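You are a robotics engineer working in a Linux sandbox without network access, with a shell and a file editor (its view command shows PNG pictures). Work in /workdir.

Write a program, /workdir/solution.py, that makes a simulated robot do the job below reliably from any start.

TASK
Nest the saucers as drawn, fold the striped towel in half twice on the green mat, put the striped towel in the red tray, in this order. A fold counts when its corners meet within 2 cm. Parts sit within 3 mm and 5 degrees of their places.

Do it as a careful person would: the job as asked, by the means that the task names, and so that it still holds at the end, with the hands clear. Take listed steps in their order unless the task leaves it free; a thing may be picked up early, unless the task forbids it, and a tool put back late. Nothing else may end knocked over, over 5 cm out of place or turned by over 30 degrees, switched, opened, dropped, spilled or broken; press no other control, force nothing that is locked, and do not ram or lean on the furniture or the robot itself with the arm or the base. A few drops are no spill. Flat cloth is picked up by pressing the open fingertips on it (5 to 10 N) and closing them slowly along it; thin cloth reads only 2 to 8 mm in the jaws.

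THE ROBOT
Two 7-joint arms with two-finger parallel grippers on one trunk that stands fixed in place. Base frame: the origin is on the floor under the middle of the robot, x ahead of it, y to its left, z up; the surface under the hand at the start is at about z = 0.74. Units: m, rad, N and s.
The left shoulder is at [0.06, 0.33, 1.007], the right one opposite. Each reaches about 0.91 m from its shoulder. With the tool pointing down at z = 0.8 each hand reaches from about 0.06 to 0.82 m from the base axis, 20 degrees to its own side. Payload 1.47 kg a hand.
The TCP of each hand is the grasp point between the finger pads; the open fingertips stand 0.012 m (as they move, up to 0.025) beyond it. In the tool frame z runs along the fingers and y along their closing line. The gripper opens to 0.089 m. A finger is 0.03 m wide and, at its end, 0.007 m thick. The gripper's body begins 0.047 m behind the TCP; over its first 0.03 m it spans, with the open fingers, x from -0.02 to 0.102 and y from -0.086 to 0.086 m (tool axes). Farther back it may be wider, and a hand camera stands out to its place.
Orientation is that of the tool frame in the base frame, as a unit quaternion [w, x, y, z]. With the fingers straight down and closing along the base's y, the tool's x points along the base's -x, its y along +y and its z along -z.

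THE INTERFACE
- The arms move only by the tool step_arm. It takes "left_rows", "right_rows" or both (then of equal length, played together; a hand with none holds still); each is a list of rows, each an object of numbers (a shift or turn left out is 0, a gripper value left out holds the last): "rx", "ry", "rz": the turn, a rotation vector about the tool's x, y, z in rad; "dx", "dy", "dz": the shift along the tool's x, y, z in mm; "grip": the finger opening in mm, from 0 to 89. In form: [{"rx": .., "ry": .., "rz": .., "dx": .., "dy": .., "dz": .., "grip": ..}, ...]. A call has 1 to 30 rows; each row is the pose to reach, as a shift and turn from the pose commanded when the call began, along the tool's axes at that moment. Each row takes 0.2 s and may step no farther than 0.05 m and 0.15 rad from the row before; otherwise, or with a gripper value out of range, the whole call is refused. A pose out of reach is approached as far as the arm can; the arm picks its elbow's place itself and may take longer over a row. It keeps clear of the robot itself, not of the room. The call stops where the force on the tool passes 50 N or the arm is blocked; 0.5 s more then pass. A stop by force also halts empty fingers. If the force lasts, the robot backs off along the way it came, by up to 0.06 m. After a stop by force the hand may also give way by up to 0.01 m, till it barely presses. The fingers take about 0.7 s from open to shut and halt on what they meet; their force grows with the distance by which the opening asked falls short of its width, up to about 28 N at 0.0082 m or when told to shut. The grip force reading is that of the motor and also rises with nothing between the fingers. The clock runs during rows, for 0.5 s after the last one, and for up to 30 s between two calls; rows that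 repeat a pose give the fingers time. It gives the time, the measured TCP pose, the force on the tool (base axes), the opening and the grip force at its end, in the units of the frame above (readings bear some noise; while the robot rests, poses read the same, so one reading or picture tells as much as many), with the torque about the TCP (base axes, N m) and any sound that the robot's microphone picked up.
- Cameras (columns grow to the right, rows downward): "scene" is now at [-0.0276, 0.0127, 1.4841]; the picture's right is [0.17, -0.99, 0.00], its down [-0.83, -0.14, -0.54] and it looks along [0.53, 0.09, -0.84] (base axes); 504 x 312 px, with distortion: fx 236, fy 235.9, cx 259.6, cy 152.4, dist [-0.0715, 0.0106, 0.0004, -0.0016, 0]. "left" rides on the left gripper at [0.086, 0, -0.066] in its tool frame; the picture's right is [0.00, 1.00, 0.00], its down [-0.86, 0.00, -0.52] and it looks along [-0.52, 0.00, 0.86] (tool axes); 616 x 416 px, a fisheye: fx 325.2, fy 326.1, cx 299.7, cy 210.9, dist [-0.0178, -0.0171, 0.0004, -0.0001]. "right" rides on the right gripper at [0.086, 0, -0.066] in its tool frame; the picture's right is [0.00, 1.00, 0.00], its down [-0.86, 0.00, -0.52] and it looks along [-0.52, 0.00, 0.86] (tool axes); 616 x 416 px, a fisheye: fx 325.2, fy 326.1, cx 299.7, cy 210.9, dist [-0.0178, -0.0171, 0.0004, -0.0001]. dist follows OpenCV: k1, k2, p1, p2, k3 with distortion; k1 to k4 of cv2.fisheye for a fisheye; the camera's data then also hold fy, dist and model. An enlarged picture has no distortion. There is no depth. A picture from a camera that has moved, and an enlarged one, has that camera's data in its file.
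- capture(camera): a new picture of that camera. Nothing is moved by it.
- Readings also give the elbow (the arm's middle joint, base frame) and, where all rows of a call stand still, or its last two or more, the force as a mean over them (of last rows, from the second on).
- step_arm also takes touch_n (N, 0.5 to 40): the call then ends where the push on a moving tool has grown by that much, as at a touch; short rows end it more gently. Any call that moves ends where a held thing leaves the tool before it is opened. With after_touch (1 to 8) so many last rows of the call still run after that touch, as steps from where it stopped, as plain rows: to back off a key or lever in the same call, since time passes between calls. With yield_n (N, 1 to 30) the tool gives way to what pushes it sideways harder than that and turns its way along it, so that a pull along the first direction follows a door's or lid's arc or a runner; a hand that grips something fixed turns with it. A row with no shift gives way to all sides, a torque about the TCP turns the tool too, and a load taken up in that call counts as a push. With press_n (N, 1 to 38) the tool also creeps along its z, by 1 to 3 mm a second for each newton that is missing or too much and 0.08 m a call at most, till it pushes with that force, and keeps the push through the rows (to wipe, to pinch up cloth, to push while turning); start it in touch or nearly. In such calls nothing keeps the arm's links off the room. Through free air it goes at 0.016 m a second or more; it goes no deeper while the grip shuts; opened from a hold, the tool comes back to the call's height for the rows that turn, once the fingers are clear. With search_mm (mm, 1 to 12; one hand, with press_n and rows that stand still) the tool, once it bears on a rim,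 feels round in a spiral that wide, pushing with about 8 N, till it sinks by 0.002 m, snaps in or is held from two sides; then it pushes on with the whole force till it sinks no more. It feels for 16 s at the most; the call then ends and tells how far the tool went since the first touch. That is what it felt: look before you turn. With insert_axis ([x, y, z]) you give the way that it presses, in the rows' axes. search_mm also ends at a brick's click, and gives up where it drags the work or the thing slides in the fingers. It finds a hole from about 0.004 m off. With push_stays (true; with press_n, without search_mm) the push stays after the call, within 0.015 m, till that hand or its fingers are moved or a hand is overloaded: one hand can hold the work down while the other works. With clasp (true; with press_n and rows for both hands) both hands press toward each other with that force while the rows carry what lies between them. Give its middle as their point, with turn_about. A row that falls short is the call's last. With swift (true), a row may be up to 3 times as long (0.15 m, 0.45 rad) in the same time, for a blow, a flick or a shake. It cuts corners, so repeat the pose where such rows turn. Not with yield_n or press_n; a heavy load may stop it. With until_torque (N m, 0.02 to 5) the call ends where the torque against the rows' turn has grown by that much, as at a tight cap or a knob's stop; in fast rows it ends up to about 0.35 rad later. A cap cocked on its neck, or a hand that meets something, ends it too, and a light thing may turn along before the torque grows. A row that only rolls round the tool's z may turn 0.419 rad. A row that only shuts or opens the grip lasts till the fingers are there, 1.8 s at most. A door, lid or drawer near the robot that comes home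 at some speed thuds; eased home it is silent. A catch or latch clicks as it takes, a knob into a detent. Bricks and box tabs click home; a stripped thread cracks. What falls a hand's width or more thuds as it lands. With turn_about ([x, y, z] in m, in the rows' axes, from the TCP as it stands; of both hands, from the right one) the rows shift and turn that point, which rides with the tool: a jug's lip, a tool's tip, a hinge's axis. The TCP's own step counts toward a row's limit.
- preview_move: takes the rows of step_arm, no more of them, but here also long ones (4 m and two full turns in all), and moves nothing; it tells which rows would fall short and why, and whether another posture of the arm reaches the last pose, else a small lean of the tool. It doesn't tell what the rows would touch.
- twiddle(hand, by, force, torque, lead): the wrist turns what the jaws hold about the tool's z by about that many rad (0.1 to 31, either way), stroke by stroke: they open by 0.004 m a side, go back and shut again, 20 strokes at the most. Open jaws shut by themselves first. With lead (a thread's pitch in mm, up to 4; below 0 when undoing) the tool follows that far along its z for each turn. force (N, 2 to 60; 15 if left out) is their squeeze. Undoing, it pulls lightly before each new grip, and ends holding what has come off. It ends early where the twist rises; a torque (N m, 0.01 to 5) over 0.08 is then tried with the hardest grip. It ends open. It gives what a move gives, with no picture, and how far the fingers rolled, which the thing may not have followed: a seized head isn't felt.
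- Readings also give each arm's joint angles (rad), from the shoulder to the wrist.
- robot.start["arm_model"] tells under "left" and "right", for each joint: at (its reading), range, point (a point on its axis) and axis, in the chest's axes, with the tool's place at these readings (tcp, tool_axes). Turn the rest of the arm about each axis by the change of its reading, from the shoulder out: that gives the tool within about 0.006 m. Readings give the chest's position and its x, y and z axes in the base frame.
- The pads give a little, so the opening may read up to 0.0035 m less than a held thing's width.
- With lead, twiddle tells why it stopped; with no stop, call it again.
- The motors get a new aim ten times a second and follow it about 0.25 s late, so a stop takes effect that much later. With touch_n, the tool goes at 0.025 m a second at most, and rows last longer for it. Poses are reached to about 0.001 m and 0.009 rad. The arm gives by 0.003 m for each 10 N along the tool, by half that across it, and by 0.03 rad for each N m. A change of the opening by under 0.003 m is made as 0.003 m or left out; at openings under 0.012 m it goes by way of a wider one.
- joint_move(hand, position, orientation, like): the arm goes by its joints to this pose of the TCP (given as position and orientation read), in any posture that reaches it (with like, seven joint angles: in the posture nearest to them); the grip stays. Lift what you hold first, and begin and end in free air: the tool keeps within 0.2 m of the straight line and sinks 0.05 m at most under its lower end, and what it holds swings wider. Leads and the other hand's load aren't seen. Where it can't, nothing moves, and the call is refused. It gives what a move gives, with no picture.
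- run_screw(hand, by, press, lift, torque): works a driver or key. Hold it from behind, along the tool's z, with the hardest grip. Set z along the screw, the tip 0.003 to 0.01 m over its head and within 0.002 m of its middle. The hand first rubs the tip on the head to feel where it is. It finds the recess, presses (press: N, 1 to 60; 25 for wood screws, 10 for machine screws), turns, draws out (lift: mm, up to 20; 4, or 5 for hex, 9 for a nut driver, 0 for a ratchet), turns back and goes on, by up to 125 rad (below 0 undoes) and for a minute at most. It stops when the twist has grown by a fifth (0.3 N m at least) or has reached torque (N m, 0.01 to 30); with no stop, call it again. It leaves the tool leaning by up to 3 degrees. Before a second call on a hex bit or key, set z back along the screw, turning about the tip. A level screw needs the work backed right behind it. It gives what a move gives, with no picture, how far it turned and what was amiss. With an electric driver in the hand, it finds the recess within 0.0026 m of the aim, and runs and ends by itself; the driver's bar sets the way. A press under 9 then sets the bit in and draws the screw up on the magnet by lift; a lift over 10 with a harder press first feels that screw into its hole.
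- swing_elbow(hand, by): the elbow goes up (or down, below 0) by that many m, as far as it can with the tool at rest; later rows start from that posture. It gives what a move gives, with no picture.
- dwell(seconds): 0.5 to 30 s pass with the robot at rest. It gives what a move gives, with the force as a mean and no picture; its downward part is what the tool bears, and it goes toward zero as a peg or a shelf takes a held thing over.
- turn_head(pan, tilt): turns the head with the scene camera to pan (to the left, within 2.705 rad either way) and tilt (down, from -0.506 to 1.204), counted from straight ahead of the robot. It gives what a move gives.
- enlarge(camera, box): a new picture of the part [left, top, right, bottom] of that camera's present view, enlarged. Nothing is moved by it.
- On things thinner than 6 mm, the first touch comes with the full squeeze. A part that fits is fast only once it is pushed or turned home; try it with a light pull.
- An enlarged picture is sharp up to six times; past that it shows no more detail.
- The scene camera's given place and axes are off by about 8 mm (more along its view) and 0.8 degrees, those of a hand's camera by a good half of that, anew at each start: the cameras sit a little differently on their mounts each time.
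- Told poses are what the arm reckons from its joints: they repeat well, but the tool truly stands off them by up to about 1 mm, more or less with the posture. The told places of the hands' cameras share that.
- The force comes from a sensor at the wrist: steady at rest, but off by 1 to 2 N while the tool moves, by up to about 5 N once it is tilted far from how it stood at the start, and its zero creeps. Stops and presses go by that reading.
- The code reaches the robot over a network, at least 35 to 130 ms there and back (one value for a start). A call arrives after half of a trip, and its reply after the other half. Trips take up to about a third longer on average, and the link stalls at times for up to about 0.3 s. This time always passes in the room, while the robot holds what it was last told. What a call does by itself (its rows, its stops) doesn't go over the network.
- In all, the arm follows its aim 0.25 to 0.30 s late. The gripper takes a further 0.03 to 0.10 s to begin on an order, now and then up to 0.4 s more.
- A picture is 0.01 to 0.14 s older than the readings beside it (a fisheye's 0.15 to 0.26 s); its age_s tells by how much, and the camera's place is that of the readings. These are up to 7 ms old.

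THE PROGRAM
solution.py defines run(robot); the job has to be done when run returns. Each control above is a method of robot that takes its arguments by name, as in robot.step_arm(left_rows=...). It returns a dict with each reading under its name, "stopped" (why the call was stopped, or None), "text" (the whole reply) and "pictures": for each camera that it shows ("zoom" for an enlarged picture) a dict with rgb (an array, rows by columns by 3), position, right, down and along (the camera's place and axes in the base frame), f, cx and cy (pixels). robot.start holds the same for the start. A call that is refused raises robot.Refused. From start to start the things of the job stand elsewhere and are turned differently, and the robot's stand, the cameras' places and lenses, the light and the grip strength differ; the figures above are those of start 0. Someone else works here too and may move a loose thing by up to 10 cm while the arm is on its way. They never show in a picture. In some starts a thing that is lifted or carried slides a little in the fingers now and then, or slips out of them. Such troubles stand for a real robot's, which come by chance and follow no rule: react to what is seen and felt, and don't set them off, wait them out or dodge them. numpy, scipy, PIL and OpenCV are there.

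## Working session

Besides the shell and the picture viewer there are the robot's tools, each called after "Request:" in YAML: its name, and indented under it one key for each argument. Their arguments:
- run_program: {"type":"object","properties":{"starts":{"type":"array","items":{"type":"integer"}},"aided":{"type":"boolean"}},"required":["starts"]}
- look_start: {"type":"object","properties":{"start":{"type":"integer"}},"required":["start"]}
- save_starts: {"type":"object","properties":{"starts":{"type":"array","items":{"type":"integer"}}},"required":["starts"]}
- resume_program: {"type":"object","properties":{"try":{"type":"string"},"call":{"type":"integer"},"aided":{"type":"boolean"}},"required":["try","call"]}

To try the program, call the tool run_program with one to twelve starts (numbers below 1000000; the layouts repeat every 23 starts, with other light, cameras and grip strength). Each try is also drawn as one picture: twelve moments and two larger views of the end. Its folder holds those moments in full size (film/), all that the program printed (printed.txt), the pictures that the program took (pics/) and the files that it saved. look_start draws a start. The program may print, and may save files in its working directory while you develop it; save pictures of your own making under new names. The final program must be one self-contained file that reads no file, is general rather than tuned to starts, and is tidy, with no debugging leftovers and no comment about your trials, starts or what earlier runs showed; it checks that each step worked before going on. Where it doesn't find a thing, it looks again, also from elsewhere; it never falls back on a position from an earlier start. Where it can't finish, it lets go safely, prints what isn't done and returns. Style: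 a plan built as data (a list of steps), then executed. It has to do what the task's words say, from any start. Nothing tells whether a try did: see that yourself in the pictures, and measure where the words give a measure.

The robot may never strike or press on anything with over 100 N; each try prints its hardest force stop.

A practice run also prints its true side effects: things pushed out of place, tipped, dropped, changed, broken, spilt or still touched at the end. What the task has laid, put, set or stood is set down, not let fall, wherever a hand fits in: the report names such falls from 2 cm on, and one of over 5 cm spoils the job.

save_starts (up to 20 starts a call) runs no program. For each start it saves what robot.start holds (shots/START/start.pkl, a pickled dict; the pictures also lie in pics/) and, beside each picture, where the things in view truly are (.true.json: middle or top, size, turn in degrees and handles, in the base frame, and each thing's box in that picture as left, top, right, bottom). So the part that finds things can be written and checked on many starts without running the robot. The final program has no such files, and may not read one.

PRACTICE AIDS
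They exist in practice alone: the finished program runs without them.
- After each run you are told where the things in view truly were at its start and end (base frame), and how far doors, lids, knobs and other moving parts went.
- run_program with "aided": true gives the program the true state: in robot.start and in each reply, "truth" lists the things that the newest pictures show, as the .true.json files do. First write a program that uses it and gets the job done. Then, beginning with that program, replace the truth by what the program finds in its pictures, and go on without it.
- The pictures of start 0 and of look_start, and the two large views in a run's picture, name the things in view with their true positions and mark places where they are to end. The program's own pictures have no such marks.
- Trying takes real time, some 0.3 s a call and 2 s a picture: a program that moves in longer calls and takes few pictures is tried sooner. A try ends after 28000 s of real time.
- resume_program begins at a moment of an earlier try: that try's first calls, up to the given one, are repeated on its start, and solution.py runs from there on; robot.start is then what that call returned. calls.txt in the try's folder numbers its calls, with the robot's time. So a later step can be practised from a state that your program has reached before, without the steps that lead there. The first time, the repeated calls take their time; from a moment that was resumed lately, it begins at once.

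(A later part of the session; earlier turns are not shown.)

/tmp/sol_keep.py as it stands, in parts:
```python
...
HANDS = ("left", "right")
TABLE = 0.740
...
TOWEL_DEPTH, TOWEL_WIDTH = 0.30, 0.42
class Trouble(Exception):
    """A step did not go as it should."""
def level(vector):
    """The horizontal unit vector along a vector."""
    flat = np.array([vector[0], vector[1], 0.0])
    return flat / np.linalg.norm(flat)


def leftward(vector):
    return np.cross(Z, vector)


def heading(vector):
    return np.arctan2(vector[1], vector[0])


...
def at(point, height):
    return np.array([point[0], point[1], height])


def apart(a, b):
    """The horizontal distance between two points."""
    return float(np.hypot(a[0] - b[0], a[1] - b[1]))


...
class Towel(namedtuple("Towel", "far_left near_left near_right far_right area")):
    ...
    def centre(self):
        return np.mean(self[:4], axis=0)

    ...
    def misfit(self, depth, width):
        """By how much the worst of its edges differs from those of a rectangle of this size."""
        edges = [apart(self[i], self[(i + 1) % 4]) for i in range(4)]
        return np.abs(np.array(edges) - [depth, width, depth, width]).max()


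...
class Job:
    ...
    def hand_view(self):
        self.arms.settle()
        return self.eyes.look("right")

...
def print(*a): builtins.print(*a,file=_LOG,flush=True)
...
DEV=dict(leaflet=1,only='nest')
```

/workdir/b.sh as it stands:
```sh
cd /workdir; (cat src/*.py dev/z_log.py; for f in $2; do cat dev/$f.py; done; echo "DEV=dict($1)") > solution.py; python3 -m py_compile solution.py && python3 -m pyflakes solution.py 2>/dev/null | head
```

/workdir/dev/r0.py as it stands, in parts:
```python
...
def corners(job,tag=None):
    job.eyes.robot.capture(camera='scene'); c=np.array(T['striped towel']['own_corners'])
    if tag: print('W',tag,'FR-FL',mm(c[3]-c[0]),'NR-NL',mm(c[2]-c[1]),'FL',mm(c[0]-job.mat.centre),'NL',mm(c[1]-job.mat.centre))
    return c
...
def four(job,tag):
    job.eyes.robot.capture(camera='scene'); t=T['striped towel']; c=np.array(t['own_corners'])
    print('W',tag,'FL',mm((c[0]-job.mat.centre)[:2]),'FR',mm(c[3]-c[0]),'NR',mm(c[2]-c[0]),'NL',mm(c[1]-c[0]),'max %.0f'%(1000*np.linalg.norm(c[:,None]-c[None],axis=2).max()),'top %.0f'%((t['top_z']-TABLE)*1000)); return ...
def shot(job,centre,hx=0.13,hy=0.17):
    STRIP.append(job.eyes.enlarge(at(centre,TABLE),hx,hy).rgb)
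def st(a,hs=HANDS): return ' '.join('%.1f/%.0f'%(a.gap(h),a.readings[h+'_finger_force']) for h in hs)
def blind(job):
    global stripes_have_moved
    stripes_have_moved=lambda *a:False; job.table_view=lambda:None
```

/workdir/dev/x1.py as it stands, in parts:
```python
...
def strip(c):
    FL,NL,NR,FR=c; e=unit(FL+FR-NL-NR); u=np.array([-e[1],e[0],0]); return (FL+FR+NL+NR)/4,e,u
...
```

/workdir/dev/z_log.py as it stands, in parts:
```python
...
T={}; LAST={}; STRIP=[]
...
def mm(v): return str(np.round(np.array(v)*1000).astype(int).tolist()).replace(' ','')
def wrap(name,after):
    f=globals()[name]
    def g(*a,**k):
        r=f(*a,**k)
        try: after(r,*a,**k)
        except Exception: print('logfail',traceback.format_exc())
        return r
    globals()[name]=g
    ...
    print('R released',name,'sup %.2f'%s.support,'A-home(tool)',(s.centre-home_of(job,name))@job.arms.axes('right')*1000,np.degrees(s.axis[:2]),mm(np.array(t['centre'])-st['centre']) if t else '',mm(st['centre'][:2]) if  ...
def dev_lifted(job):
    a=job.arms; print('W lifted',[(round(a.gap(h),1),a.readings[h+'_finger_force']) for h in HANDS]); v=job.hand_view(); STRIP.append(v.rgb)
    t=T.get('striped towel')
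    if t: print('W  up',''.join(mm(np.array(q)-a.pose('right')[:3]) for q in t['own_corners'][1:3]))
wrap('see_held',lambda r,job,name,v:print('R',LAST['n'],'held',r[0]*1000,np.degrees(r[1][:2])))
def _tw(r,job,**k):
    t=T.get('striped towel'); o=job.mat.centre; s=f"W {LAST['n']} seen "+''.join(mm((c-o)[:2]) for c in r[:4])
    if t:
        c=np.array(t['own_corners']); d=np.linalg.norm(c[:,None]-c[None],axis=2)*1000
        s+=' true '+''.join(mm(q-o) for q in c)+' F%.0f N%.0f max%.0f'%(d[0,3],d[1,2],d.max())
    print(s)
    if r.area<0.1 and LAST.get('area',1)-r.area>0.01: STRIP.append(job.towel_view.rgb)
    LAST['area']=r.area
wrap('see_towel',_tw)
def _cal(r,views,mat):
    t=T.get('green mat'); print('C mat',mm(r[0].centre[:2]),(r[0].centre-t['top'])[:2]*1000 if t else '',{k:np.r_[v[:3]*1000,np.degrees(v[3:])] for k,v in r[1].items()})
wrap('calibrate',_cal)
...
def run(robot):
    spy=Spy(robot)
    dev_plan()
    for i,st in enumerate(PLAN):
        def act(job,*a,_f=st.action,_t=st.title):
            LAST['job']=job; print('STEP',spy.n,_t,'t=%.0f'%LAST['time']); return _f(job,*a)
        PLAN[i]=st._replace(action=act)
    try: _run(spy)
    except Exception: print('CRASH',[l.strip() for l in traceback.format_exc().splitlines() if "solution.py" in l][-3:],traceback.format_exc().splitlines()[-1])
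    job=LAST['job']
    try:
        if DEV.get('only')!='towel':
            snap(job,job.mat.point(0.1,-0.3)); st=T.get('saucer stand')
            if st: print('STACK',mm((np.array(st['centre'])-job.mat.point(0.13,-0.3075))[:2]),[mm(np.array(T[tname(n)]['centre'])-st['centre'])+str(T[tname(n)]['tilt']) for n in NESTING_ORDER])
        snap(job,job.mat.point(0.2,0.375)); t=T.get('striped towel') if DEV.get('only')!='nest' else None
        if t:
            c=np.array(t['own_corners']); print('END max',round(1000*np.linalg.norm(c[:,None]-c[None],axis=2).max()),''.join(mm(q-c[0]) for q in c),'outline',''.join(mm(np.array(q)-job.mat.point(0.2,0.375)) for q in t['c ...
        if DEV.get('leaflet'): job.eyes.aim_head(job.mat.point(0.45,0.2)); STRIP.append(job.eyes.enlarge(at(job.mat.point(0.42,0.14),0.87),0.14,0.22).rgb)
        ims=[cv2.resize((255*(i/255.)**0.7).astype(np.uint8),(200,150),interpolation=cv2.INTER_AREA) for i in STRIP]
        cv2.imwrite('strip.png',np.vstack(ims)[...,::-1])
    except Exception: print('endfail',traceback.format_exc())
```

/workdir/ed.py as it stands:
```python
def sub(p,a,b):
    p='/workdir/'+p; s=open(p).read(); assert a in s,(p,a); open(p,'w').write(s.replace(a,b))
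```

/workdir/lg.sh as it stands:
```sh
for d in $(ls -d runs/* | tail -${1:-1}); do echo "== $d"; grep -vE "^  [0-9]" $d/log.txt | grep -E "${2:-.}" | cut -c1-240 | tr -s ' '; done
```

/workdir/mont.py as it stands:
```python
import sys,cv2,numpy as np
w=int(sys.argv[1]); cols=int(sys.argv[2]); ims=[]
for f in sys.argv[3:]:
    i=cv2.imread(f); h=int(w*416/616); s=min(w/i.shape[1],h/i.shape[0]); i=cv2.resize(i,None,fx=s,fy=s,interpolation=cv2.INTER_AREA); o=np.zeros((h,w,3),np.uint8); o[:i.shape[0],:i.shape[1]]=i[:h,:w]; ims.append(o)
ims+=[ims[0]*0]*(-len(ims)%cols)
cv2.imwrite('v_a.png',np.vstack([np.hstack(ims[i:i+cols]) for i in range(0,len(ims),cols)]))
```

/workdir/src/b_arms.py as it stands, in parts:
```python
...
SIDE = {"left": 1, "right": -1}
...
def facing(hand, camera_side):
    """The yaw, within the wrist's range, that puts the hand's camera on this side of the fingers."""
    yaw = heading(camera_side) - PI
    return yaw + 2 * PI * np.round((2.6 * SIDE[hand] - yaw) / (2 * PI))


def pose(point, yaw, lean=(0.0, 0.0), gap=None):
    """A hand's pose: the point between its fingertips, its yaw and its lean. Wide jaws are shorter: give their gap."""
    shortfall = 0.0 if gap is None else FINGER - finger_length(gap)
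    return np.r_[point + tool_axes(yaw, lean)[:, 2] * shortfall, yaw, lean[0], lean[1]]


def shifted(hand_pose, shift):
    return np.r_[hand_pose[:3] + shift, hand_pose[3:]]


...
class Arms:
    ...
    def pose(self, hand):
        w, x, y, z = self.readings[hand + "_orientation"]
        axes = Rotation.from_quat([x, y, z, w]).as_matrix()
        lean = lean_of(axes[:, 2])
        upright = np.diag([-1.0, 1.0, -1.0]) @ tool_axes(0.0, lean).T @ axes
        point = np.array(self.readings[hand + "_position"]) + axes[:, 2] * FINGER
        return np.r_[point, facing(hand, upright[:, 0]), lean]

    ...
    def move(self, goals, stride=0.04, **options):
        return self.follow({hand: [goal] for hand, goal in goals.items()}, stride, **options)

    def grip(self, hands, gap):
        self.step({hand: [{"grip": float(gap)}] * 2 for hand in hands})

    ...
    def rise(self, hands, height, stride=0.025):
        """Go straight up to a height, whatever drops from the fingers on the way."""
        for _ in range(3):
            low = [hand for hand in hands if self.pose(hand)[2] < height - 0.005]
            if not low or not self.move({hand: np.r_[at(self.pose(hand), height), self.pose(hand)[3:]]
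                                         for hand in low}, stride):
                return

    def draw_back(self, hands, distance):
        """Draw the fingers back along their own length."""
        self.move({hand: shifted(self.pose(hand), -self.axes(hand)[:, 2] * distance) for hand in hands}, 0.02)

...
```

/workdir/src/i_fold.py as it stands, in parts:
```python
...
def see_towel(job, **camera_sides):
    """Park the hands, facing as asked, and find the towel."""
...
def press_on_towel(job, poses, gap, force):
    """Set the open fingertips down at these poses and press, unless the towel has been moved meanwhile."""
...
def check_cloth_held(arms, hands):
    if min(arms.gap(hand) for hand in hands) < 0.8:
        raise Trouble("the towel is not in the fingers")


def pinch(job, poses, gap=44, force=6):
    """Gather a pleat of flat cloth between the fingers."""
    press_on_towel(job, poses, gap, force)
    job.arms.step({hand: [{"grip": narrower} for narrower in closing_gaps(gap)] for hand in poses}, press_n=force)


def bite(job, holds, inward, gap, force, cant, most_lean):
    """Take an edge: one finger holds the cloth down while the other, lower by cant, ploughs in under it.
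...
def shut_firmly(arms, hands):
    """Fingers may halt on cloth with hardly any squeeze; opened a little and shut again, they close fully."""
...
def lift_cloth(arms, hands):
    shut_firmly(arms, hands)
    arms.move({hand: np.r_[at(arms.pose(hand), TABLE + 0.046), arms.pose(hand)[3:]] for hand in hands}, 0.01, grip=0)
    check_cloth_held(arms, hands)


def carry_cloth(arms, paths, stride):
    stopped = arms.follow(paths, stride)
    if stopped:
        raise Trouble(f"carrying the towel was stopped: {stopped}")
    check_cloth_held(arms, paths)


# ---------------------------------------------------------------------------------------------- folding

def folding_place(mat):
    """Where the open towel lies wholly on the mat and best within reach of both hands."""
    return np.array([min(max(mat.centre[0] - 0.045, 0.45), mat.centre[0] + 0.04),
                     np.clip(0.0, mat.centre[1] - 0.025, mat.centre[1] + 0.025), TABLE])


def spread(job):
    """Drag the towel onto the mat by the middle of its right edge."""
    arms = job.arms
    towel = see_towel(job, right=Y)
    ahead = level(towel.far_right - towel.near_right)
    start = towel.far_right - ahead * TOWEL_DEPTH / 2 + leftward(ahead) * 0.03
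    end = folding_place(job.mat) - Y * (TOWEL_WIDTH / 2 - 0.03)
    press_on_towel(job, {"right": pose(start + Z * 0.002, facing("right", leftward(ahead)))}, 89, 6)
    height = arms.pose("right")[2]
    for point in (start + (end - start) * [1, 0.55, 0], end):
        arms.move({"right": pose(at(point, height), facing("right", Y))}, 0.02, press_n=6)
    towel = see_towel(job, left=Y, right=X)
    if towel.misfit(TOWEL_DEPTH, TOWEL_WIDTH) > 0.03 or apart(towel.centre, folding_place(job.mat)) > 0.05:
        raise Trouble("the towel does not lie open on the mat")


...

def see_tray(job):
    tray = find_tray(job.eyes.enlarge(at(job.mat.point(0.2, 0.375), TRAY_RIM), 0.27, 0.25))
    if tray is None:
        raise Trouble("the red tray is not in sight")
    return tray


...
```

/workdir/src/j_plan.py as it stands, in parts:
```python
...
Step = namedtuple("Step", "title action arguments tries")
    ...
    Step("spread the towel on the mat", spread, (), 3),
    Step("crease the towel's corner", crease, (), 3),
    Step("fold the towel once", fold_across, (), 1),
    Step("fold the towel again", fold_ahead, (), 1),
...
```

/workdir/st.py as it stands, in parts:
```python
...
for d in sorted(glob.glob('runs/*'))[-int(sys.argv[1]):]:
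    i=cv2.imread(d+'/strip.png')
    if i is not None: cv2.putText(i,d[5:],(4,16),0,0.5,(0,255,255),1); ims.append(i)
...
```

Request:
resume_program:
  try: "100_start10"
  call: 216
  aided: true

```text
start 10: the program ran to its end; ended at 358 s after 22 calls; force stops 0; side effects: brush towel is still touched; picture: runs/112_start10/film.png
truly, at the start (base frame, m): blue mixing saucer middle [0.332, -0.37, 0.755], turned 56.0 degrees; green mixing saucer middle [0.51, -0.216, 0.755], turned 124.0 degrees; yellow mixing saucer middle [0.381, -0.18, 0.75], turned 96.0 degrees; orange mixing saucer middle [0.573, -0.393, 0.755], turned -177.0 degrees; red mixing saucer middle [0.47, -0.346, 0.755], turned -69.0 degrees; saucer lid middle [0.286, -0.281, 0.76], turned 21.0 degrees; striped towel middle [0.374, 0.39, 0.737], its own corners [[0.516, 0.565, 0.679], [0.217, 0.563, 0.695], [0.238, 0.178, 0.742], [0.537, 0.197, 0.744]], 93% lying open; green mat top [0.475, 0.05, 0.74], turned -90.0 degrees; linen tray top [0.675, 0.425, 0.744], turned -90.0 degrees; red tray middle [0.675, 0.425, 0.752], turned -90.0 degrees; saucer board middle [0.475, -0.305, 0.743], turned -90.0 degrees; saucer stand middle [0.605, -0.257, 0.753], turned -90.0 degrees
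truly, at the end (base frame, m): blue mixing saucer middle [0.605, -0.258, 0.764], turned 152.0 degrees; green mixing saucer middle [0.605, -0.257, 0.778], turned 101.0 degrees; yellow mixing saucer middle [0.605, -0.257, 0.791], turned 96.0 degrees; orange mixing saucer middle [0.605, -0.257, 0.805], turned -74.0 degrees; red mixing saucer middle [0.605, -0.258, 0.818], turned -75.0 degrees; saucer lid middle [0.605, -0.258, 0.835], turned 20.0 degrees; striped towel middle [0.446, 0.027, 0.744], its own corners [[0.599, -0.068, 0.741], [0.31, -0.069, 0.749], [0.343, -0.085, 0.742], [0.579, -0.08, 0.745]], 51% lying open; green mat top [0.475, 0.05, 0.74], turned -90.0 degrees; linen tray top [0.675, 0.425, 0.744], turned -90.0 degrees; saucer board middle [0.475, -0.305, 0.743], turned -90.0 degrees; saucer stand middle [0.605, -0.257, 0.753], turned -90.0 degrees; red tray middle [0.675, 0.425, 0.752], turned -90.0 degrees
```

```bash
cd /workdir; sh lg.sh 1; python3 mont.py 400 3 $(ls $(ls -d runs/* | tail -1)/pics/*_right.png | tail -5)
```

```text
== runs/112_start10
W start FL [125,-116] FR [-5,-4,5] NR [-301,-5,4] NL [-299,2,2] max 301 top 15
W 150 20 15 44 z3.2 4.0/5 > 2.3/28 up 2.3/28
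CRASH ['File "solution.py", line 1363, in main', 'File "solution.py", line 190, in move', 'File "solution.py", line 186, in follow'] <run_path>.Trouble: the right hand does not get to [ 0.4 -0.1 0.8]
```

View /workdir/v_a.png

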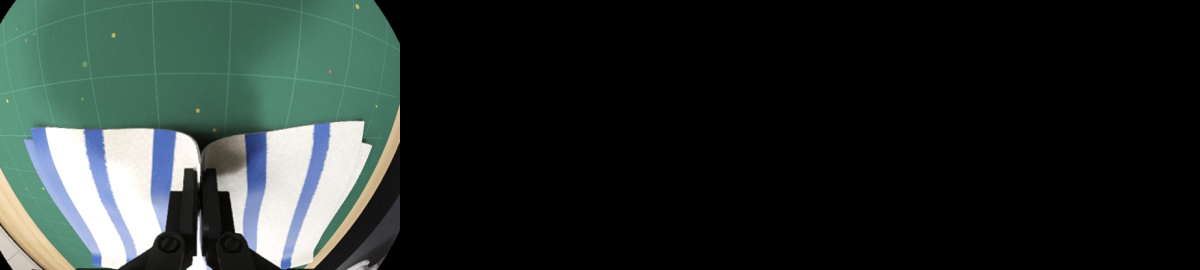

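```bash
cd /workdir; grep -E "^  " runs/112_start10/log.txt | tail -9 | cut -c1-330
```

```text
  11 t342.5 right [0.4501, -0.0514, 0.79] F [0.0, 0.3, -0.1] op 0.0023 28.3 j [0.522, 2.414] 
  14 t345.1 right [0.4501, -0.0515, 0.7897] F [0.0, 0.3, 0.1] op 0.0504 0.1 j [0.522, 2.414] 
  15 t346.2 right [0.4501, -0.0514, 0.8239] F [0.0, 0.2, 0.8] op 0.0504 0.1 j [0.557, 2.361] 
  16 t347.5 right [0.3598, -0.0512, 0.8255] F [-0.1, 0.5, 0.1] op 0.0443 0.0 j [0.646, 2.346] 
  17 t348.6 right [0.3593, -0.0506, 0.7958] F [-0.2, 0.5, 0.3] op 0.0443 0.1 j [0.62, 2.424] 
  18 t349.6 right [0.3606, -0.0511, 0.7685] F [-0.1, -0.1, 0.1] op 0.0443 0.1 j [0.56, 2.522] 
  19 t351.2 right [0.3624, -0.0504, 0.7655] F [-5.0, -5.9, 26.1] op 0.0456 6.6 j [0.555, 2.513] 
  20 t355.2 right [0.3648, -0.0477, 0.7671] F [-1.7, -1.5, 25.8] op 0.0023 28.1 j [0.539, 2.539] 
  22 t357.7 right [0.3609, -0.0517, 0.7855] F [0.0, 0.4, 0.3] op 0.0023 27.8 j [0.579, 2.47] 
```

```bash
cd /workdir; cat > dev/p3.py <<'E'
def retract(job,t):
    a=job.arms; ahead=level(t.far_right-t.near_right); left=leftward(ahead); mid=(t.far_right+t.near_right)/2
    bite(job,{'right':(mid+left*DEV.get('ri',0.06),facing('right',ahead))},left,DEV.get('rg',44),6,0.0,0.0); s=st(a,['right'])
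    a.move({'right':shifted(a.pose('right'),Z*0.004+left*DEV.get('rm',0.0))},0.004)
    a.grip(['right'],14); a.rise(['right'],TABLE+0.07); four(job,'retracted '+s)
def fold_mid(job):
    a=job.arms; t=see_towel(job,left=Y,right=X); four(job,'start'); retract(job,t)
    see_towel(job,left=Y,right=-Y); shot(job,t.centre,0.17,0.15)
    ahead=level(t.far_right-t.near_right); left=leftward(ahead)
    yaws={'left':facing('left',left),'right':facing('right',-left)}
    P={'right':(t.far_right+t.near_right)/2+left*DEV.get('po',0.006),'left':(t.far_left+t.near_left)/2-left*DEV.get('pi',0.018)}
    pinch(job,{h:pose(P[h]+Z*0.002,yaws[h]) for h in HANDS}); s=st(a); lift_cloth(a,HANDS); four(job,'lifted '+s+' > '+st(a)); STRIP.append(job.hand_view().rgb)
    def stg(x,h,lean): return {k:pose(P[k]+ahead*x+Z*h,yaws[k],ahead*lean) for k in HANDS}
    go(job,[stg(0,0.1,0),stg(0.04,0.175,0),stg(0.08,0.175,0)],0.015); four(job,'hanging'); STRIP.append(job.hand_view().rgb); shot(job,t.centre,0.2,0.2)
    go(job,[stg(0.07,0.145,0),stg(-0.09,0.01,0.3)],0.012); four(job,'laid')
    a.grip(HANDS,25); a.draw_back(HANDS,0.07); t=see_towel(job,left=X); four(job,'released'); shot(job,t.centre)
E
cat > dev/p1.py <<'E'
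def main(job):
    try: fold_mid(job)
    except Trouble as t: print('W',t)
E
cat > ss.py <<'E'
import sys,glob,cv2,numpy as np
rows=[]
for d in sorted(glob.glob('runs/*'))[-int(sys.argv[1]):]:
    i=cv2.imread(d+'/strip.png'); h=i.shape[1]*3//4; r=np.hstack([i[k:k+h] for k in range(0,i.shape[0],h)][int(sys.argv[2]) if len(sys.argv)>2 else 0:]); cv2.putText(r,d[5:],(4,16),0,0.5,(0,255,255),1); rows.append(r)
W=max(r.shape[1] for r in rows); cv2.imwrite('v_a.png',np.vstack([np.pad(r,((0,0),(0,W-r.shape[1]),(0,0))) for r in rows]))
E
sh b.sh "$(cat dev/m10.txt)" "r0 p2 p3 p1"
```

```text
(no output)
```

Request:
resume_program:
  try: "100_start10"
  call: 216
  aided: true

```text
start 10: the program ran to its end; ended at 392 s after 47 calls; force stops 0; side effects: none; picture: runs/113_start10/film.png
truly, at the start (base frame, m): blue mixing saucer middle [0.332, -0.37, 0.755], turned 56.0 degrees; green mixing saucer middle [0.51, -0.216, 0.755], turned 124.0 degrees; yellow mixing saucer middle [0.381, -0.18, 0.75], turned 96.0 degrees; orange mixing saucer middle [0.573, -0.393, 0.755], turned -177.0 degrees; red mixing saucer middle [0.47, -0.346, 0.755], turned -69.0 degrees; saucer lid middle [0.286, -0.281, 0.76], turned 21.0 degrees; striped towel middle [0.374, 0.39, 0.737], its own corners [[0.516, 0.565, 0.679], [0.217, 0.563, 0.695], [0.238, 0.178, 0.742], [0.537, 0.197, 0.744]], 93% lying open; green mat top [0.475, 0.05, 0.74], turned -90.0 degrees; linen tray top [0.675, 0.425, 0.744], turned -90.0 degrees; red tray middle [0.675, 0.425, 0.752], turned -90.0 degrees; saucer board middle [0.475, -0.305, 0.743], turned -90.0 degrees; saucer stand middle [0.605, -0.257, 0.753], turned -90.0 degrees
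truly, at the end (base frame, m): blue mixing saucer middle [0.605, -0.258, 0.764], turned 152.0 degrees; green mixing saucer middle [0.605, -0.257, 0.778], turned 101.0 degrees; yellow mixing saucer middle [0.605, -0.257, 0.791], turned 96.0 degrees; orange mixing saucer middle [0.605, -0.257, 0.805], turned -74.0 degrees; red mixing saucer middle [0.605, -0.258, 0.818], turned -75.0 degrees; saucer lid middle [0.605, -0.258, 0.835], turned 20.0 degrees; striped towel middle [0.433, 0.065, 0.748], its own corners [[0.556, 0.002, 0.741], [0.427, 0.096, 0.741], [0.475, -0.06, 0.741], [0.481, -0.061, 0.747]], 34% lying open; green mat top [0.475, 0.05, 0.74], turned -90.0 degrees; linen tray top [0.675, 0.425, 0.744], turned -90.0 degrees; saucer board middle [0.475, -0.305, 0.743], turned -90.0 degrees; red tray middle [0.675, 0.425, 0.752], turned -90.0 degrees; saucer stand middle [0.605, -0.257, 0.753], turned -90.0 degrees
```

```bash
cd /workdir; sh lg.sh 1 | grep -v seen; python3 ss.py 1 1
```

```text
== runs/113_start10
W start FL [125,-116] FR [-5,-4,5] NR [-301,-5,4] NL [-299,2,2] max 301 top 15
W retracted 2.1/28 FL [118,-117] FR [-5,-3,3] NR [-284,-7,3] NL [-283,0,1] max 284 top 17
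W lifted 8.4/14 2.3/28 > 2.1/28 2.3/28 FL [119,-112] FR [-40,-7,5] NR [-255,-10,3] NL [-269,-1,9] max 269 top 68
W hanging FL [90,-52] FR [-37,-62,56] NR [-45,-58,54] NL [-130,95,9] max 188 top 200
W laid FL [80,-47] FR [-78,-64,6] NR [-81,-63,0] NL [-129,93,0] max 165 top 35
W released FL [80,-48] FR [-75,-63,6] NR [-81,-62,0] NL [-129,94,0] max 166 top 35
```

View /workdir/v_a.png

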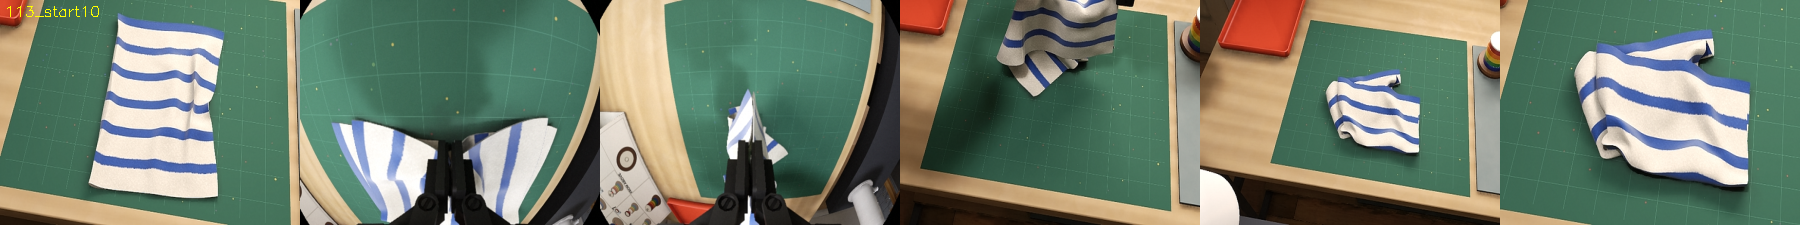

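```bash
cd /workdir; ls runs/113_start10/pics | grep png | tail -16 | tr '\n' ' '; python3 mont.py 640 2 $(ls runs/113_start10/pics/*zoom.png | tail -5 | head -1) $(ls runs/113_start10/pics/*right.png | tail -2 | head -1)
```

```text
259_zoom.png 260_scene.png 263_zoom.png 270_scene.png 273_zoom.png 274_zoom.png 277_zoom.png 284_scene.png 286_right.png 288_scene.png 290_right.png 291_zoom.png 293_scene.png 301_zoom.png 302_scene.png 303_zoom.png 
```

View /workdir/v_a.png

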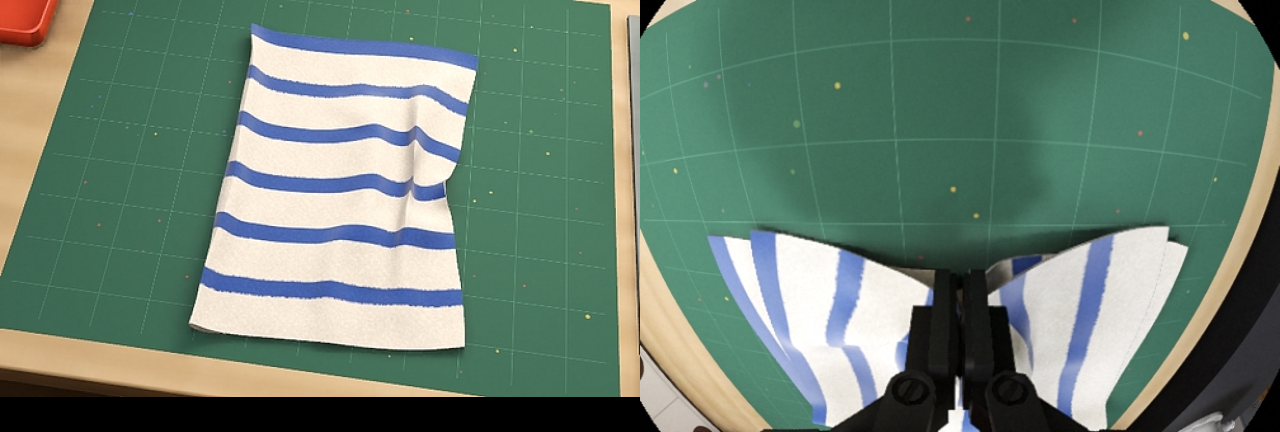

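```bash
cd /workdir; cat > dev/p1.py <<'E'
def main(job):
    a=job.arms; blind(job); c=four(job,'start'); H=['right']
    for x,y,F,gap in DEV['set']:
        p=at(c[2]+X*x/1000+Y*y/1000,TABLE+0.002)
        for k in range(3):
            pinch(job,{'right':pose(p,facing('right',-Y))},gap,F); s=st(a,H); shut_firmly(a,H); s+=' > '+st(a,H)
            a.rise(H,TABLE+0.025,0.01); s+=' up '+st(a,H); STRIP.append(job.hand_view().rgb); four(job,f'{x} {y} {F} {gap} {s}')
            a.grip(H,50); a.rise(H,TABLE+0.06)
E
sh b.sh "$(cat dev/m10.txt),set=[(150,20,8,86)]" "r0 p1"
```

```text
(no output)
```

Request:
resume_program:
  try: "100_start10"
  call: 216
  aided: true

```text
start 10: the program ran to its end; ended at 376 s after 39 calls; force stops 0; side effects: none; picture: runs/114_start10/film.png
truly, at the start (base frame, m): blue mixing saucer middle [0.332, -0.37, 0.755], turned 56.0 degrees; green mixing saucer middle [0.51, -0.216, 0.755], turned 124.0 degrees; yellow mixing saucer middle [0.381, -0.18, 0.75], turned 96.0 degrees; orange mixing saucer middle [0.573, -0.393, 0.755], turned -177.0 degrees; red mixing saucer middle [0.47, -0.346, 0.755], turned -69.0 degrees; saucer lid middle [0.286, -0.281, 0.76], turned 21.0 degrees; striped towel middle [0.374, 0.39, 0.737], its own corners [[0.516, 0.565, 0.679], [0.217, 0.563, 0.695], [0.238, 0.178, 0.742], [0.537, 0.197, 0.744]], 93% lying open; green mat top [0.475, 0.05, 0.74], turned -90.0 degrees; linen tray top [0.675, 0.425, 0.744], turned -90.0 degrees; red tray middle [0.675, 0.425, 0.752], turned -90.0 degrees; saucer board middle [0.475, -0.305, 0.743], turned -90.0 degrees; saucer stand middle [0.605, -0.257, 0.753], turned -90.0 degrees
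truly, at the end (base frame, m): blue mixing saucer middle [0.605, -0.258, 0.764], turned 152.0 degrees; green mixing saucer middle [0.605, -0.257, 0.778], turned 101.0 degrees; yellow mixing saucer middle [0.605, -0.257, 0.791], turned 96.0 degrees; orange mixing saucer middle [0.605, -0.257, 0.805], turned -74.0 degrees; red mixing saucer middle [0.605, -0.258, 0.818], turned -75.0 degrees; saucer lid middle [0.605, -0.258, 0.835], turned 20.0 degrees; striped towel middle [0.445, 0.014, 0.756], its own corners [[0.473, -0.106, 0.742], [0.443, -0.097, 0.742], [0.442, -0.106, 0.743], [0.462, -0.103, 0.754]], 29% lying open; green mat top [0.475, 0.05, 0.74], turned -90.0 degrees; linen tray top [0.675, 0.425, 0.744], turned -90.0 degrees; saucer stand middle [0.605, -0.257, 0.753], turned -90.0 degrees; saucer board middle [0.475, -0.305, 0.743], turned -90.0 degrees; red tray middle [0.675, 0.425, 0.752], turned -90.0 degrees
```

```bash
cd /workdir; sh lg.sh 1; python3 ss.py 1
```

```text
== runs/114_start10
W start FL [125,-116] FR [-5,-4,5] NR [-301,-5,4] NL [-299,2,2] max 301 top 15
W 150 20 8 86 5.3/17 > 5.3/18 up 5.3/17 FL [83,-137] FR [-17,-4,5] NR [-215,-5,4] NL [-216,3,2] max 216 top 49
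W 150 20 8 86 13.2/28 > 13.2/27 up 12.8/28 FL [44,-149] FR [-17,-3,5] NR [-122,-4,4] NL [-127,4,3] max 127 top 77
W 150 20 8 86 4.4/28 > 4.4/28 up 4.4/27 FL [-6,-155] FR [-3,5,15] NR [-28,1,4] NL [-28,8,2] max 29 top 91
```

View /workdir/v_a.png

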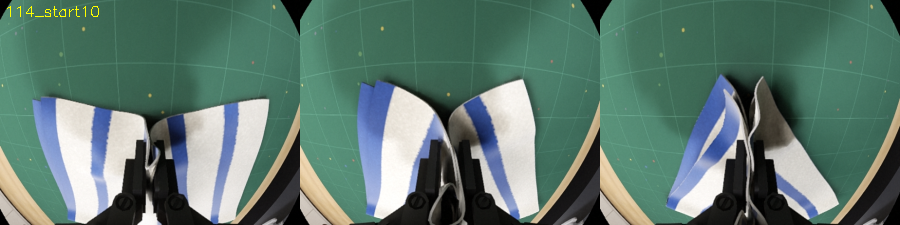

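```bash
cd /workdir; cat > dev/p3.py <<'E'
def fold_mid(job):
    a=job.arms; t=see_towel(job,left=Y,right=-Y); four(job,'start')
    ahead=level(t.far_right-t.near_right); left=leftward(ahead); g=DEV.get('g',86); pl=g/2000
    yaws={'left':facing('left',left),'right':facing('right',-left)}
    P={'right':(t.far_right+t.near_right)/2+left*DEV.get('po',0.02),'left':(t.far_left+t.near_left)/2-left*DEV.get('pi',0.025)}
    pinch(job,{h:pose(P[h]+Z*0.002,yaws[h]) for h in HANDS},g,DEV.get('F',8)); s=st(a); lift_cloth(a,HANDS); four(job,'lifted '+s+' > '+st(a)); STRIP.append(job.hand_view().rgb)
    def stg(x,h,lean): return {k:pose(P[k]+ahead*x+Z*h,yaws[k],ahead*lean) for k in HANDS}
    L=0.15-pl; ln=DEV.get('lean',0.6)
    go(job,[stg(0,0.1,0),stg(0.04,L+0.025,0),stg(0.09,L+0.025,0)],0.015); four(job,'hanging'); STRIP.append(job.hand_view().rgb)
    go(job,[stg(0.08,L,0),stg(0.06-L,0.012,ln)],0.012); four(job,'laid')
    a.grip(HANDS,20); a.draw_back(HANDS,0.07); t=see_towel(job,left=X); four(job,'released'); shot(job,t.centre)
E
cat > dev/p1.py <<'E'
def main(job):
    try: fold_mid(job)
    except Trouble as t: print('W',t)
E
sh b.sh "$(cat dev/m10.txt)" "r0 p2 p3 p1"
```

```text
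(no output)
```

Request:
resume_program:
  try: "100_start10"
  call: 216
  aided: true

```text
start 10: the program ran to its end; ended at 369 s after 31 calls; force stops 0; side effects: none; picture: runs/115_start10/film.png
truly, at the start (base frame, m): blue mixing saucer middle [0.332, -0.37, 0.755], turned 56.0 degrees; green mixing saucer middle [0.51, -0.216, 0.755], turned 124.0 degrees; yellow mixing saucer middle [0.381, -0.18, 0.75], turned 96.0 degrees; orange mixing saucer middle [0.573, -0.393, 0.755], turned -177.0 degrees; red mixing saucer middle [0.47, -0.346, 0.755], turned -69.0 degrees; saucer lid middle [0.286, -0.281, 0.76], turned 21.0 degrees; striped towel middle [0.374, 0.39, 0.737], its own corners [[0.516, 0.565, 0.679], [0.217, 0.563, 0.695], [0.238, 0.178, 0.742], [0.537, 0.197, 0.744]], 93% lying open; green mat top [0.475, 0.05, 0.74], turned -90.0 degrees; linen tray top [0.675, 0.425, 0.744], turned -90.0 degrees; red tray middle [0.675, 0.425, 0.752], turned -90.0 degrees; saucer board middle [0.475, -0.305, 0.743], turned -90.0 degrees; saucer stand middle [0.605, -0.257, 0.753], turned -90.0 degrees
truly, at the end (base frame, m): blue mixing saucer middle [0.605, -0.258, 0.764], turned 152.0 degrees; green mixing saucer middle [0.605, -0.257, 0.778], turned 101.0 degrees; yellow mixing saucer middle [0.605, -0.257, 0.791], turned 96.0 degrees; orange mixing saucer middle [0.605, -0.257, 0.805], turned -74.0 degrees; red mixing saucer middle [0.605, -0.258, 0.818], turned -75.0 degrees; saucer lid middle [0.605, -0.258, 0.835], turned 20.0 degrees; striped towel middle [0.444, 0.031, 0.746], its own corners [[0.521, -0.068, 0.742], [0.52, -0.058, 0.741], [0.513, -0.068, 0.741], [0.506, -0.076, 0.749]], 26% lying open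; green mat top [0.475, 0.05, 0.74], turned -90.0 degrees; linen tray top [0.675, 0.425, 0.744], turned -90.0 degrees; saucer board middle [0.475, -0.305, 0.743], turned -90.0 degrees; red tray middle [0.675, 0.425, 0.752], turned -90.0 degrees; saucer stand middle [0.605, -0.257, 0.753], turned -90.0 degrees
```

```bash
cd /workdir; sh lg.sh 1 | grep -v seen; python3 mont.py 450 3 $(ls $(ls -d runs/* | tail -1)/pics/*right.png | tail -2) $(ls $(ls -d runs/* | tail -1)/pics/*zoom.png | tail -1)
```

```text
== runs/115_start10
W start FL [125,-116] FR [-5,-4,5] NR [-301,-5,4] NL [-299,2,2] max 301 top 15
W lifted 9.2/27 4.0/28 > 8.8/26 4.0/28 FL [78,-116] FR [-14,-8,5] NR [-211,-5,4] NL [-211,2,2] max 211 top 72
W hanging FL [66,-118] FR [16,-6,19] NR [-17,2,4] NL [-14,7,2] max 37 top 163
W laid FL [45,-118] FR [-15,-8,7] NR [-8,-1,-1] NL [-1,10,-1] max 24 top 40
W released FL [45,-118] FR [-15,-8,7] NR [-8,0,-1] NL [-1,10,-1] max 24 top 38
```

View /workdir/v_a.png

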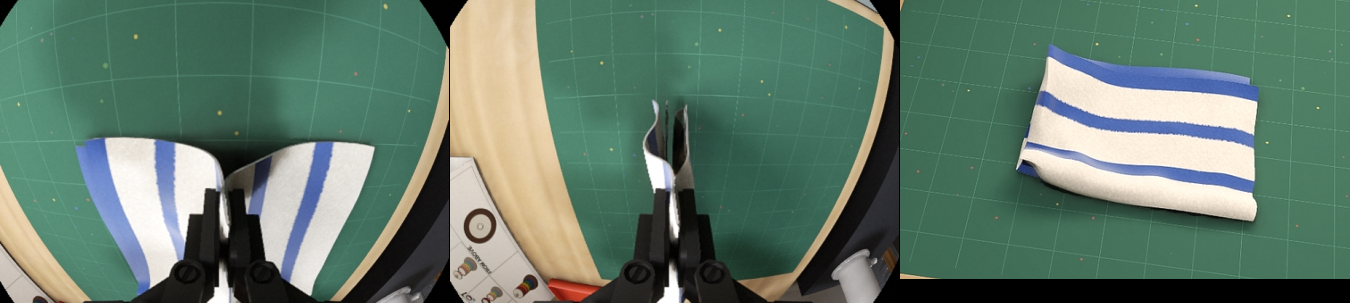

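```bash
cd /workdir; python3 - <<'E'
s=open('src/i_fold.py').read()
a=s.index('def spread(job):'); b=s.index('def see_tray(job):')
new='''def lies_ready(towel, mat):
    """Whether the towel lies open, smooth and square at the folding place."""
    return (towel.misfit(TOWEL_DEPTH, TOWEL_WIDTH) < 0.007 and towel.left[1] > np.cos(0.07)
            and apart(towel.centre, folding_place(mat)) < 0.025)


def drag_in(job, towel):
    """Drag the towel onto the mat by the middle of its right edge."""
    arms = job.arms
    ahead = level(towel.far_right - towel.near_right)
    start = towel.far_right - ahead * TOWEL_DEPTH / 2 + leftward(ahead) * 0.03
    end = folding_place(job.mat) - Y * (TOWEL_WIDTH / 2 - 0.03)
    press_on_towel(job, {"right": pose(start + Z * 0.002, facing("right", leftward(ahead)))}, 89, 6)
    height = arms.pose("right")[2]
    for point in (start + (end - start) * [1, 0.55, 0], end):
        arms.move({"right": pose(at(point, height), facing("right", Y))}, 0.02, press_n=6)


def pull_edge(job, corners, outward, reach):
    """Press near two corners, and draw them taut to lie square, this far from the folding place."""
    arms = job.arms
    left = level(corners["left"] - corners["right"])
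    inward = leftward(left) * (outward @ X)
    press_on_towel(job, {hand: pose(corners[hand] + inward * 0.025 - left * SIDE[hand] * 0.035 + Z * 0.002,
                                    facing(hand, -left * SIDE[hand])) for hand in HANDS}, 20, 5)
    middle = folding_place(job.mat) + outward * (reach - 0.025)
    spare = max(0.0, (middle - (corners["left"] + corners["right"]) / 2) @ outward + 0.025)
    for short in (spare / 2, 0.0):
        arms.move({hand: pose(at(middle - outward * short + Y * SIDE[hand] * (TOWEL_WIDTH / 2 - 0.034),
                                 arms.pose(hand)[2]), facing(hand, -Y * SIDE[hand])) for hand in HANDS},
                  0.012, press_n=5)


def spread(job):
    """Bring the towel to the folding place, and draw it smooth by its far and its near corners."""
    towel = see_towel(job, left=-Y, right=Y)
    if towel.centre[1] - folding_place(job.mat)[1] > 0.06:
        drag_in(job, towel)
        towel = see_towel(job, left=-Y, right=Y)
    if not lies_ready(towel, job.mat):
        pull_edge(job, {"left": towel.far_left, "right": towel.far_right}, X, TOWEL_DEPTH / 2 + 0.035)
        towel = see_towel(job, left=-Y, right=Y)
        pull_edge(job, {"left": towel.near_left, "right": towel.near_right}, -X, TOWEL_DEPTH / 2)
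        if not lies_ready(see_towel(job, left=-X, right=X), job.mat):
            raise Trouble("the towel does not lie smooth on the mat")


def fold_across(job):
    """Lift the towel by its middle line till the halves hang together, and lay it down with the spine to the left."""
    arms = job.arms
    towel = see_towel(job, left=-X, right=X)
    ahead = -leftward(towel.left)
    far = (towel.far_left + towel.far_right) / 2 - ahead * 0.022
    near = (towel.near_left + towel.near_right) / 2 + ahead * 0.022
    pinch(job, {"right": pose(far + Z * 0.002, facing("right", ahead)),
                "left": pose(near + Z * 0.002, facing("left", -ahead))}, 44, 6)
    lift_cloth(arms, HANDS)
    dev_lifted(job)

    def line(y, height, lean):
        return {hand: pose(np.array([folding_place(job.mat)[0] + sign * apart(far, near) / 2, y, TABLE + height]),
                           facing(hand, X * sign), (0.0, -lean)) for hand, sign in (("right", 1), ("left", -1))}

    touchdown = max(min(-0.09, job.mat.centre[1] - 0.025), job.stack.centre[1] + 0.13)
    raised = {hand: np.r_[at(arms.pose(hand), TABLE + 0.15), arms.pose(hand)[3], 0.0, 0.0] for hand in HANDS}
    carry_stages(arms, [raised, line((towel.centre[1] + touchdown) / 2, 0.222, 0.0), line(touchdown, 0.222, 0.0)], 0.015)
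    carry_stages(arms, [line(touchdown + 0.01, 0.205, 0.0), line(touchdown + 0.21, 0.008, 0.3)], 0.012)
    arms.grip(HANDS, 25)
    arms.draw_back(HANDS, 0.07)
    if see_towel(job, left=Y, right=-Y).misfit(TOWEL_DEPTH, TOWEL_WIDTH / 2) > 0.03:
        raise Trouble("the first fold does not lie right")


def fold_ahead(job):
    """Lift both layers by their middle line, and lay them down with the new spine to the near side."""
    arms = job.arms
    towel = see_towel(job, left=Y, right=-Y)
    ahead = towel.ahead
    left = leftward(ahead)
    holds = {"left": (towel.far_left + towel.near_left) / 2 - left * 0.025,
             "right": (towel.far_right + towel.near_right) / 2 + left * 0.02}

    def line(forward, height, lean):
        return {hand: pose(holds[hand] + ahead * forward + Z * height, facing(hand, left * SIDE[hand]), ahead * lean)
                for hand in HANDS}

    pinch(job, line(0.0, 0.002, 0.0), 86, 8)
    lift_cloth(arms, HANDS)
    dev_lifted(job)
    carry_stages(arms, [line(0.0, 0.1, 0.0), line(0.04, 0.132, 0.0), line(0.09, 0.132, 0.0)], 0.015)
    carry_stages(arms, [line(0.08, 0.107, 0.0), line(-0.047, 0.012, 0.6)], 0.012)
    arms.grip(HANDS, 20)
    arms.draw_back(HANDS, 0.07)
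    if see_towel(job, left=X).misfit(TOWEL_DEPTH / 2, TOWEL_WIDTH / 2) > 0.035:
        raise Trouble("the second fold does not lie right")


'''
s=s[:a]+new+s[b:]
s=s.replace("def pinch(job, poses, gap=44, force=6):","def pinch(job, poses, gap, force):")
s=s.replace('''    check_cloth_held(arms, paths)
''','''    check_cloth_held(arms, paths)


def carry_stages(arms, stages, stride):
    carry_cloth(arms, {hand: [stage[hand] for stage in stages] for hand in stages[0]}, stride)
''')
open('src/i_fold.py','w').write(s)
from ed import sub
sub('src/j_plan.py','''    Step("crease the towel's corner", crease, (), 3),
''','')
s=open('dev/z_log.py').read()
a=s.index('def dev_lifted'); b=s.index("wrap('see_held'")
s=s[:a]+'''def dev_lifted(job):
    a=job.arms; job.eyes.robot.capture(camera='scene'); t=T.get('striped towel'); s='W lifted '+' '.join('%.1f/%.0f'%(a.gap(h),a.readings[h+'_finger_force']) for h in HANDS)
    if t: m=(a.pose('left')+a.pose('right'))[:3]/2; s+=' '+''.join(mm((np.array(q)-m)[:2]) for q in t['own_corners'])
    print(s)
'''+s[b:]
a=s.index('def _tw'); b=s.index("wrap('see_towel'")
s=s[:a]+'''def _tw(r,job,**k):
    t=T.get('striped towel'); o=folding_place(job.mat); s=f"W {LAST['n']} at {mm((r.centre-o)[:2])} rot {np.degrees(heading(r.left))-90:.0f} edges "+mm([apart(r[i],r[(i+1)%4]) for i in range(4)])
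    if t:
        c=np.array(t['own_corners']); d=np.linalg.norm(c[:,None]-c[None],axis=2)*1000
        if d[0,3]>100: s+=' true '+mm([d[i,(i+1)%4]/1000 for i in range(4)])
        elif d[0,1]>100: s+=' F'+mm((c[3]-c[0])[:2])+' N'+mm((c[2]-c[1])[:2])
        else: s+=' FR'+mm(c[3]-c[0])+' NR'+mm(c[2]-c[0])+' NL'+mm(c[1]-c[0])+' max %.0f'%d.max()
    key=np.array(r[:4])
    if 'key' not in LAST or np.abs(key-LAST['key']).max()>0.004: print(s); STRIP.append(job.towel_view.rgb)
    LAST['key']=key
'''+s[b:]
s=s.replace("""print('END max',round(1000*np.linalg.norm(c[:,None]-c[None],axis=2).max()),''.join(mm(q-c[0]) for q in c),""","""R=np.array([[0,-1,0],[1,0,0],[0,0,1]]); print('END max',round(1000*np.linalg.norm(c[:,None]-c[None],axis=2).max()),'FR'+mm(R@(c[3]-c[0])),'NR'+mm(R@(c[2]-c[0])),'NL'+mm(R@(c[1]-c[0])),""")
open('dev/z_log.py','w').write(s)
E
sh b.sh "only='towel'"
```

```text
(no output)
```

Request:
run_program:
  starts: [2,16]
  aided: true

```text
start 2: the program ran to its end; ended at 188 s after 97 calls; force stops 0; side effects: none; picture: runs/116_start2/film.png
truly, at the start (base frame, m): blue mixing saucer middle [0.295, -0.347, 0.755], turned -71.0 degrees; green mixing saucer middle [0.503, -0.18, 0.755], turned 83.0 degrees; yellow mixing saucer middle [0.405, -0.156, 0.755], turned 110.0 degrees; orange mixing saucer middle [0.593, -0.335, 0.755], turned 157.0 degrees; red mixing saucer middle [0.43, -0.354, 0.755], turned -104.0 degrees; saucer lid middle [0.279, -0.161, 0.759], turned 6.0 degrees; striped towel middle [0.371, 0.467, 0.732], its own corners [[0.49, 0.613, 0.635], [0.198, 0.625, 0.682], [0.258, 0.246, 0.742], [0.553, 0.295, 0.744]], 86% lying open; green mat top [0.475, 0.1, 0.74], turned -90.0 degrees;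 linen tray top [0.675, 0.475, 0.744], turned -90.0 degrees; saucer board middle [0.475, -0.255, 0.743], turned -90.0 degrees; saucer stand middle [0.605, -0.207, 0.753], turned -90.0 degrees; red tray middle [0.675, 0.475, 0.752], turned -90.0 degrees
truly, at the end (base frame, m): blue mixing saucer middle [0.295, -0.347, 0.755], turned -71.0 degrees; green mixing saucer middle [0.503, -0.18, 0.755], turned 83.0 degrees; yellow mixing saucer middle [0.405, -0.156, 0.755], turned 110.0 degrees; orange mixing saucer middle [0.593, -0.335, 0.755], turned 157.0 degrees; red mixing saucer middle [0.43, -0.354, 0.755], turned -104.0 degrees; saucer lid middle [0.279, -0.161, 0.759], turned 6.0 degrees; striped towel middle [0.375, 0.129, 0.749], its own corners [[0.487, 0.062, 0.747], [0.43, 0.068, 0.741], [0.446, 0.034, 0.741], [0.444, 0.022, 0.745]], 29% lying open; green mat top [0.475, 0.1, 0.74], turned -90.0 degrees; linen tray top [0.675, 0.475, 0.744], turned -90.0 degrees; saucer board middle [0.475, -0.255, 0.743], turned -90.0 degrees; red tray middle [0.675, 0.475, 0.752], turned -90.0 degrees; saucer stand middle [0.605, -0.207, 0.753], turned -90.0 degrees

start 16: the program ran to its end; ended at 156 s after 99 calls; force stops 0; side effects: none; picture: runs/116_start16/film.png
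truly, at the start (base frame, m): blue mixing saucer middle [0.305, -0.49, 0.755], turned -26.0 degrees; green mixing saucer middle [0.493, -0.38, 0.755], turned -81.0 degrees; yellow mixing saucer middle [0.419, -0.407, 0.755], turned -90.0 degrees; orange mixing saucer middle [0.572, -0.557, 0.755], turned -55.0 degrees; red mixing saucer middle [0.409, -0.552, 0.755], turned -113.0 degrees; saucer lid middle [0.278, -0.36, 0.758], turned -167.0 degrees; striped towel middle [0.35, 0.249, 0.733], its own corners [[0.507, 0.409, 0.679], [0.214, 0.419, 0.673], [0.23, 0.05, 0.696], [0.495, 0.044, 0.744]], 83% lying open; green mat top [0.475, -0.1, 0.74], turned -90.0 degrees; linen tray top [0.675, 0.275, 0.744], turned -90.0 degrees; saucer board middle [0.475, -0.455, 0.743], turned -90.0 degrees; saucer stand middle [0.605, -0.407, 0.753], turned -90.0 degrees
truly, at the end (base frame, m): blue mixing saucer middle [0.305, -0.49, 0.755], turned -26.0 degrees; green mixing saucer middle [0.493, -0.38, 0.755], turned -81.0 degrees; yellow mixing saucer middle [0.419, -0.407, 0.755], turned -90.0 degrees; orange mixing saucer middle [0.572, -0.557, 0.755], turned -55.0 degrees; red mixing saucer middle [0.409, -0.552, 0.755], turned -113.0 degrees; saucer lid middle [0.278, -0.36, 0.758], turned -167.0 degrees; striped towel middle [0.449, -0.079, 0.741], its own corners [[0.602, 0.137, 0.741], [0.302, 0.134, 0.741], [0.302, -0.284, 0.742], [0.6, -0.286, 0.744]], 100% lying open; green mat top [0.475, -0.1, 0.74], turned -90.0 degrees; linen tray top [0.675, 0.275, 0.744], turned -90.0 degrees; saucer board middle [0.475, -0.455, 0.743], turned -90.0 degrees; saucer stand middle [0.605, -0.407, 0.753], turned -90.0 degrees; red tray middle [0.675, 0.275, 0.752],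 turned -90.0 degrees
```

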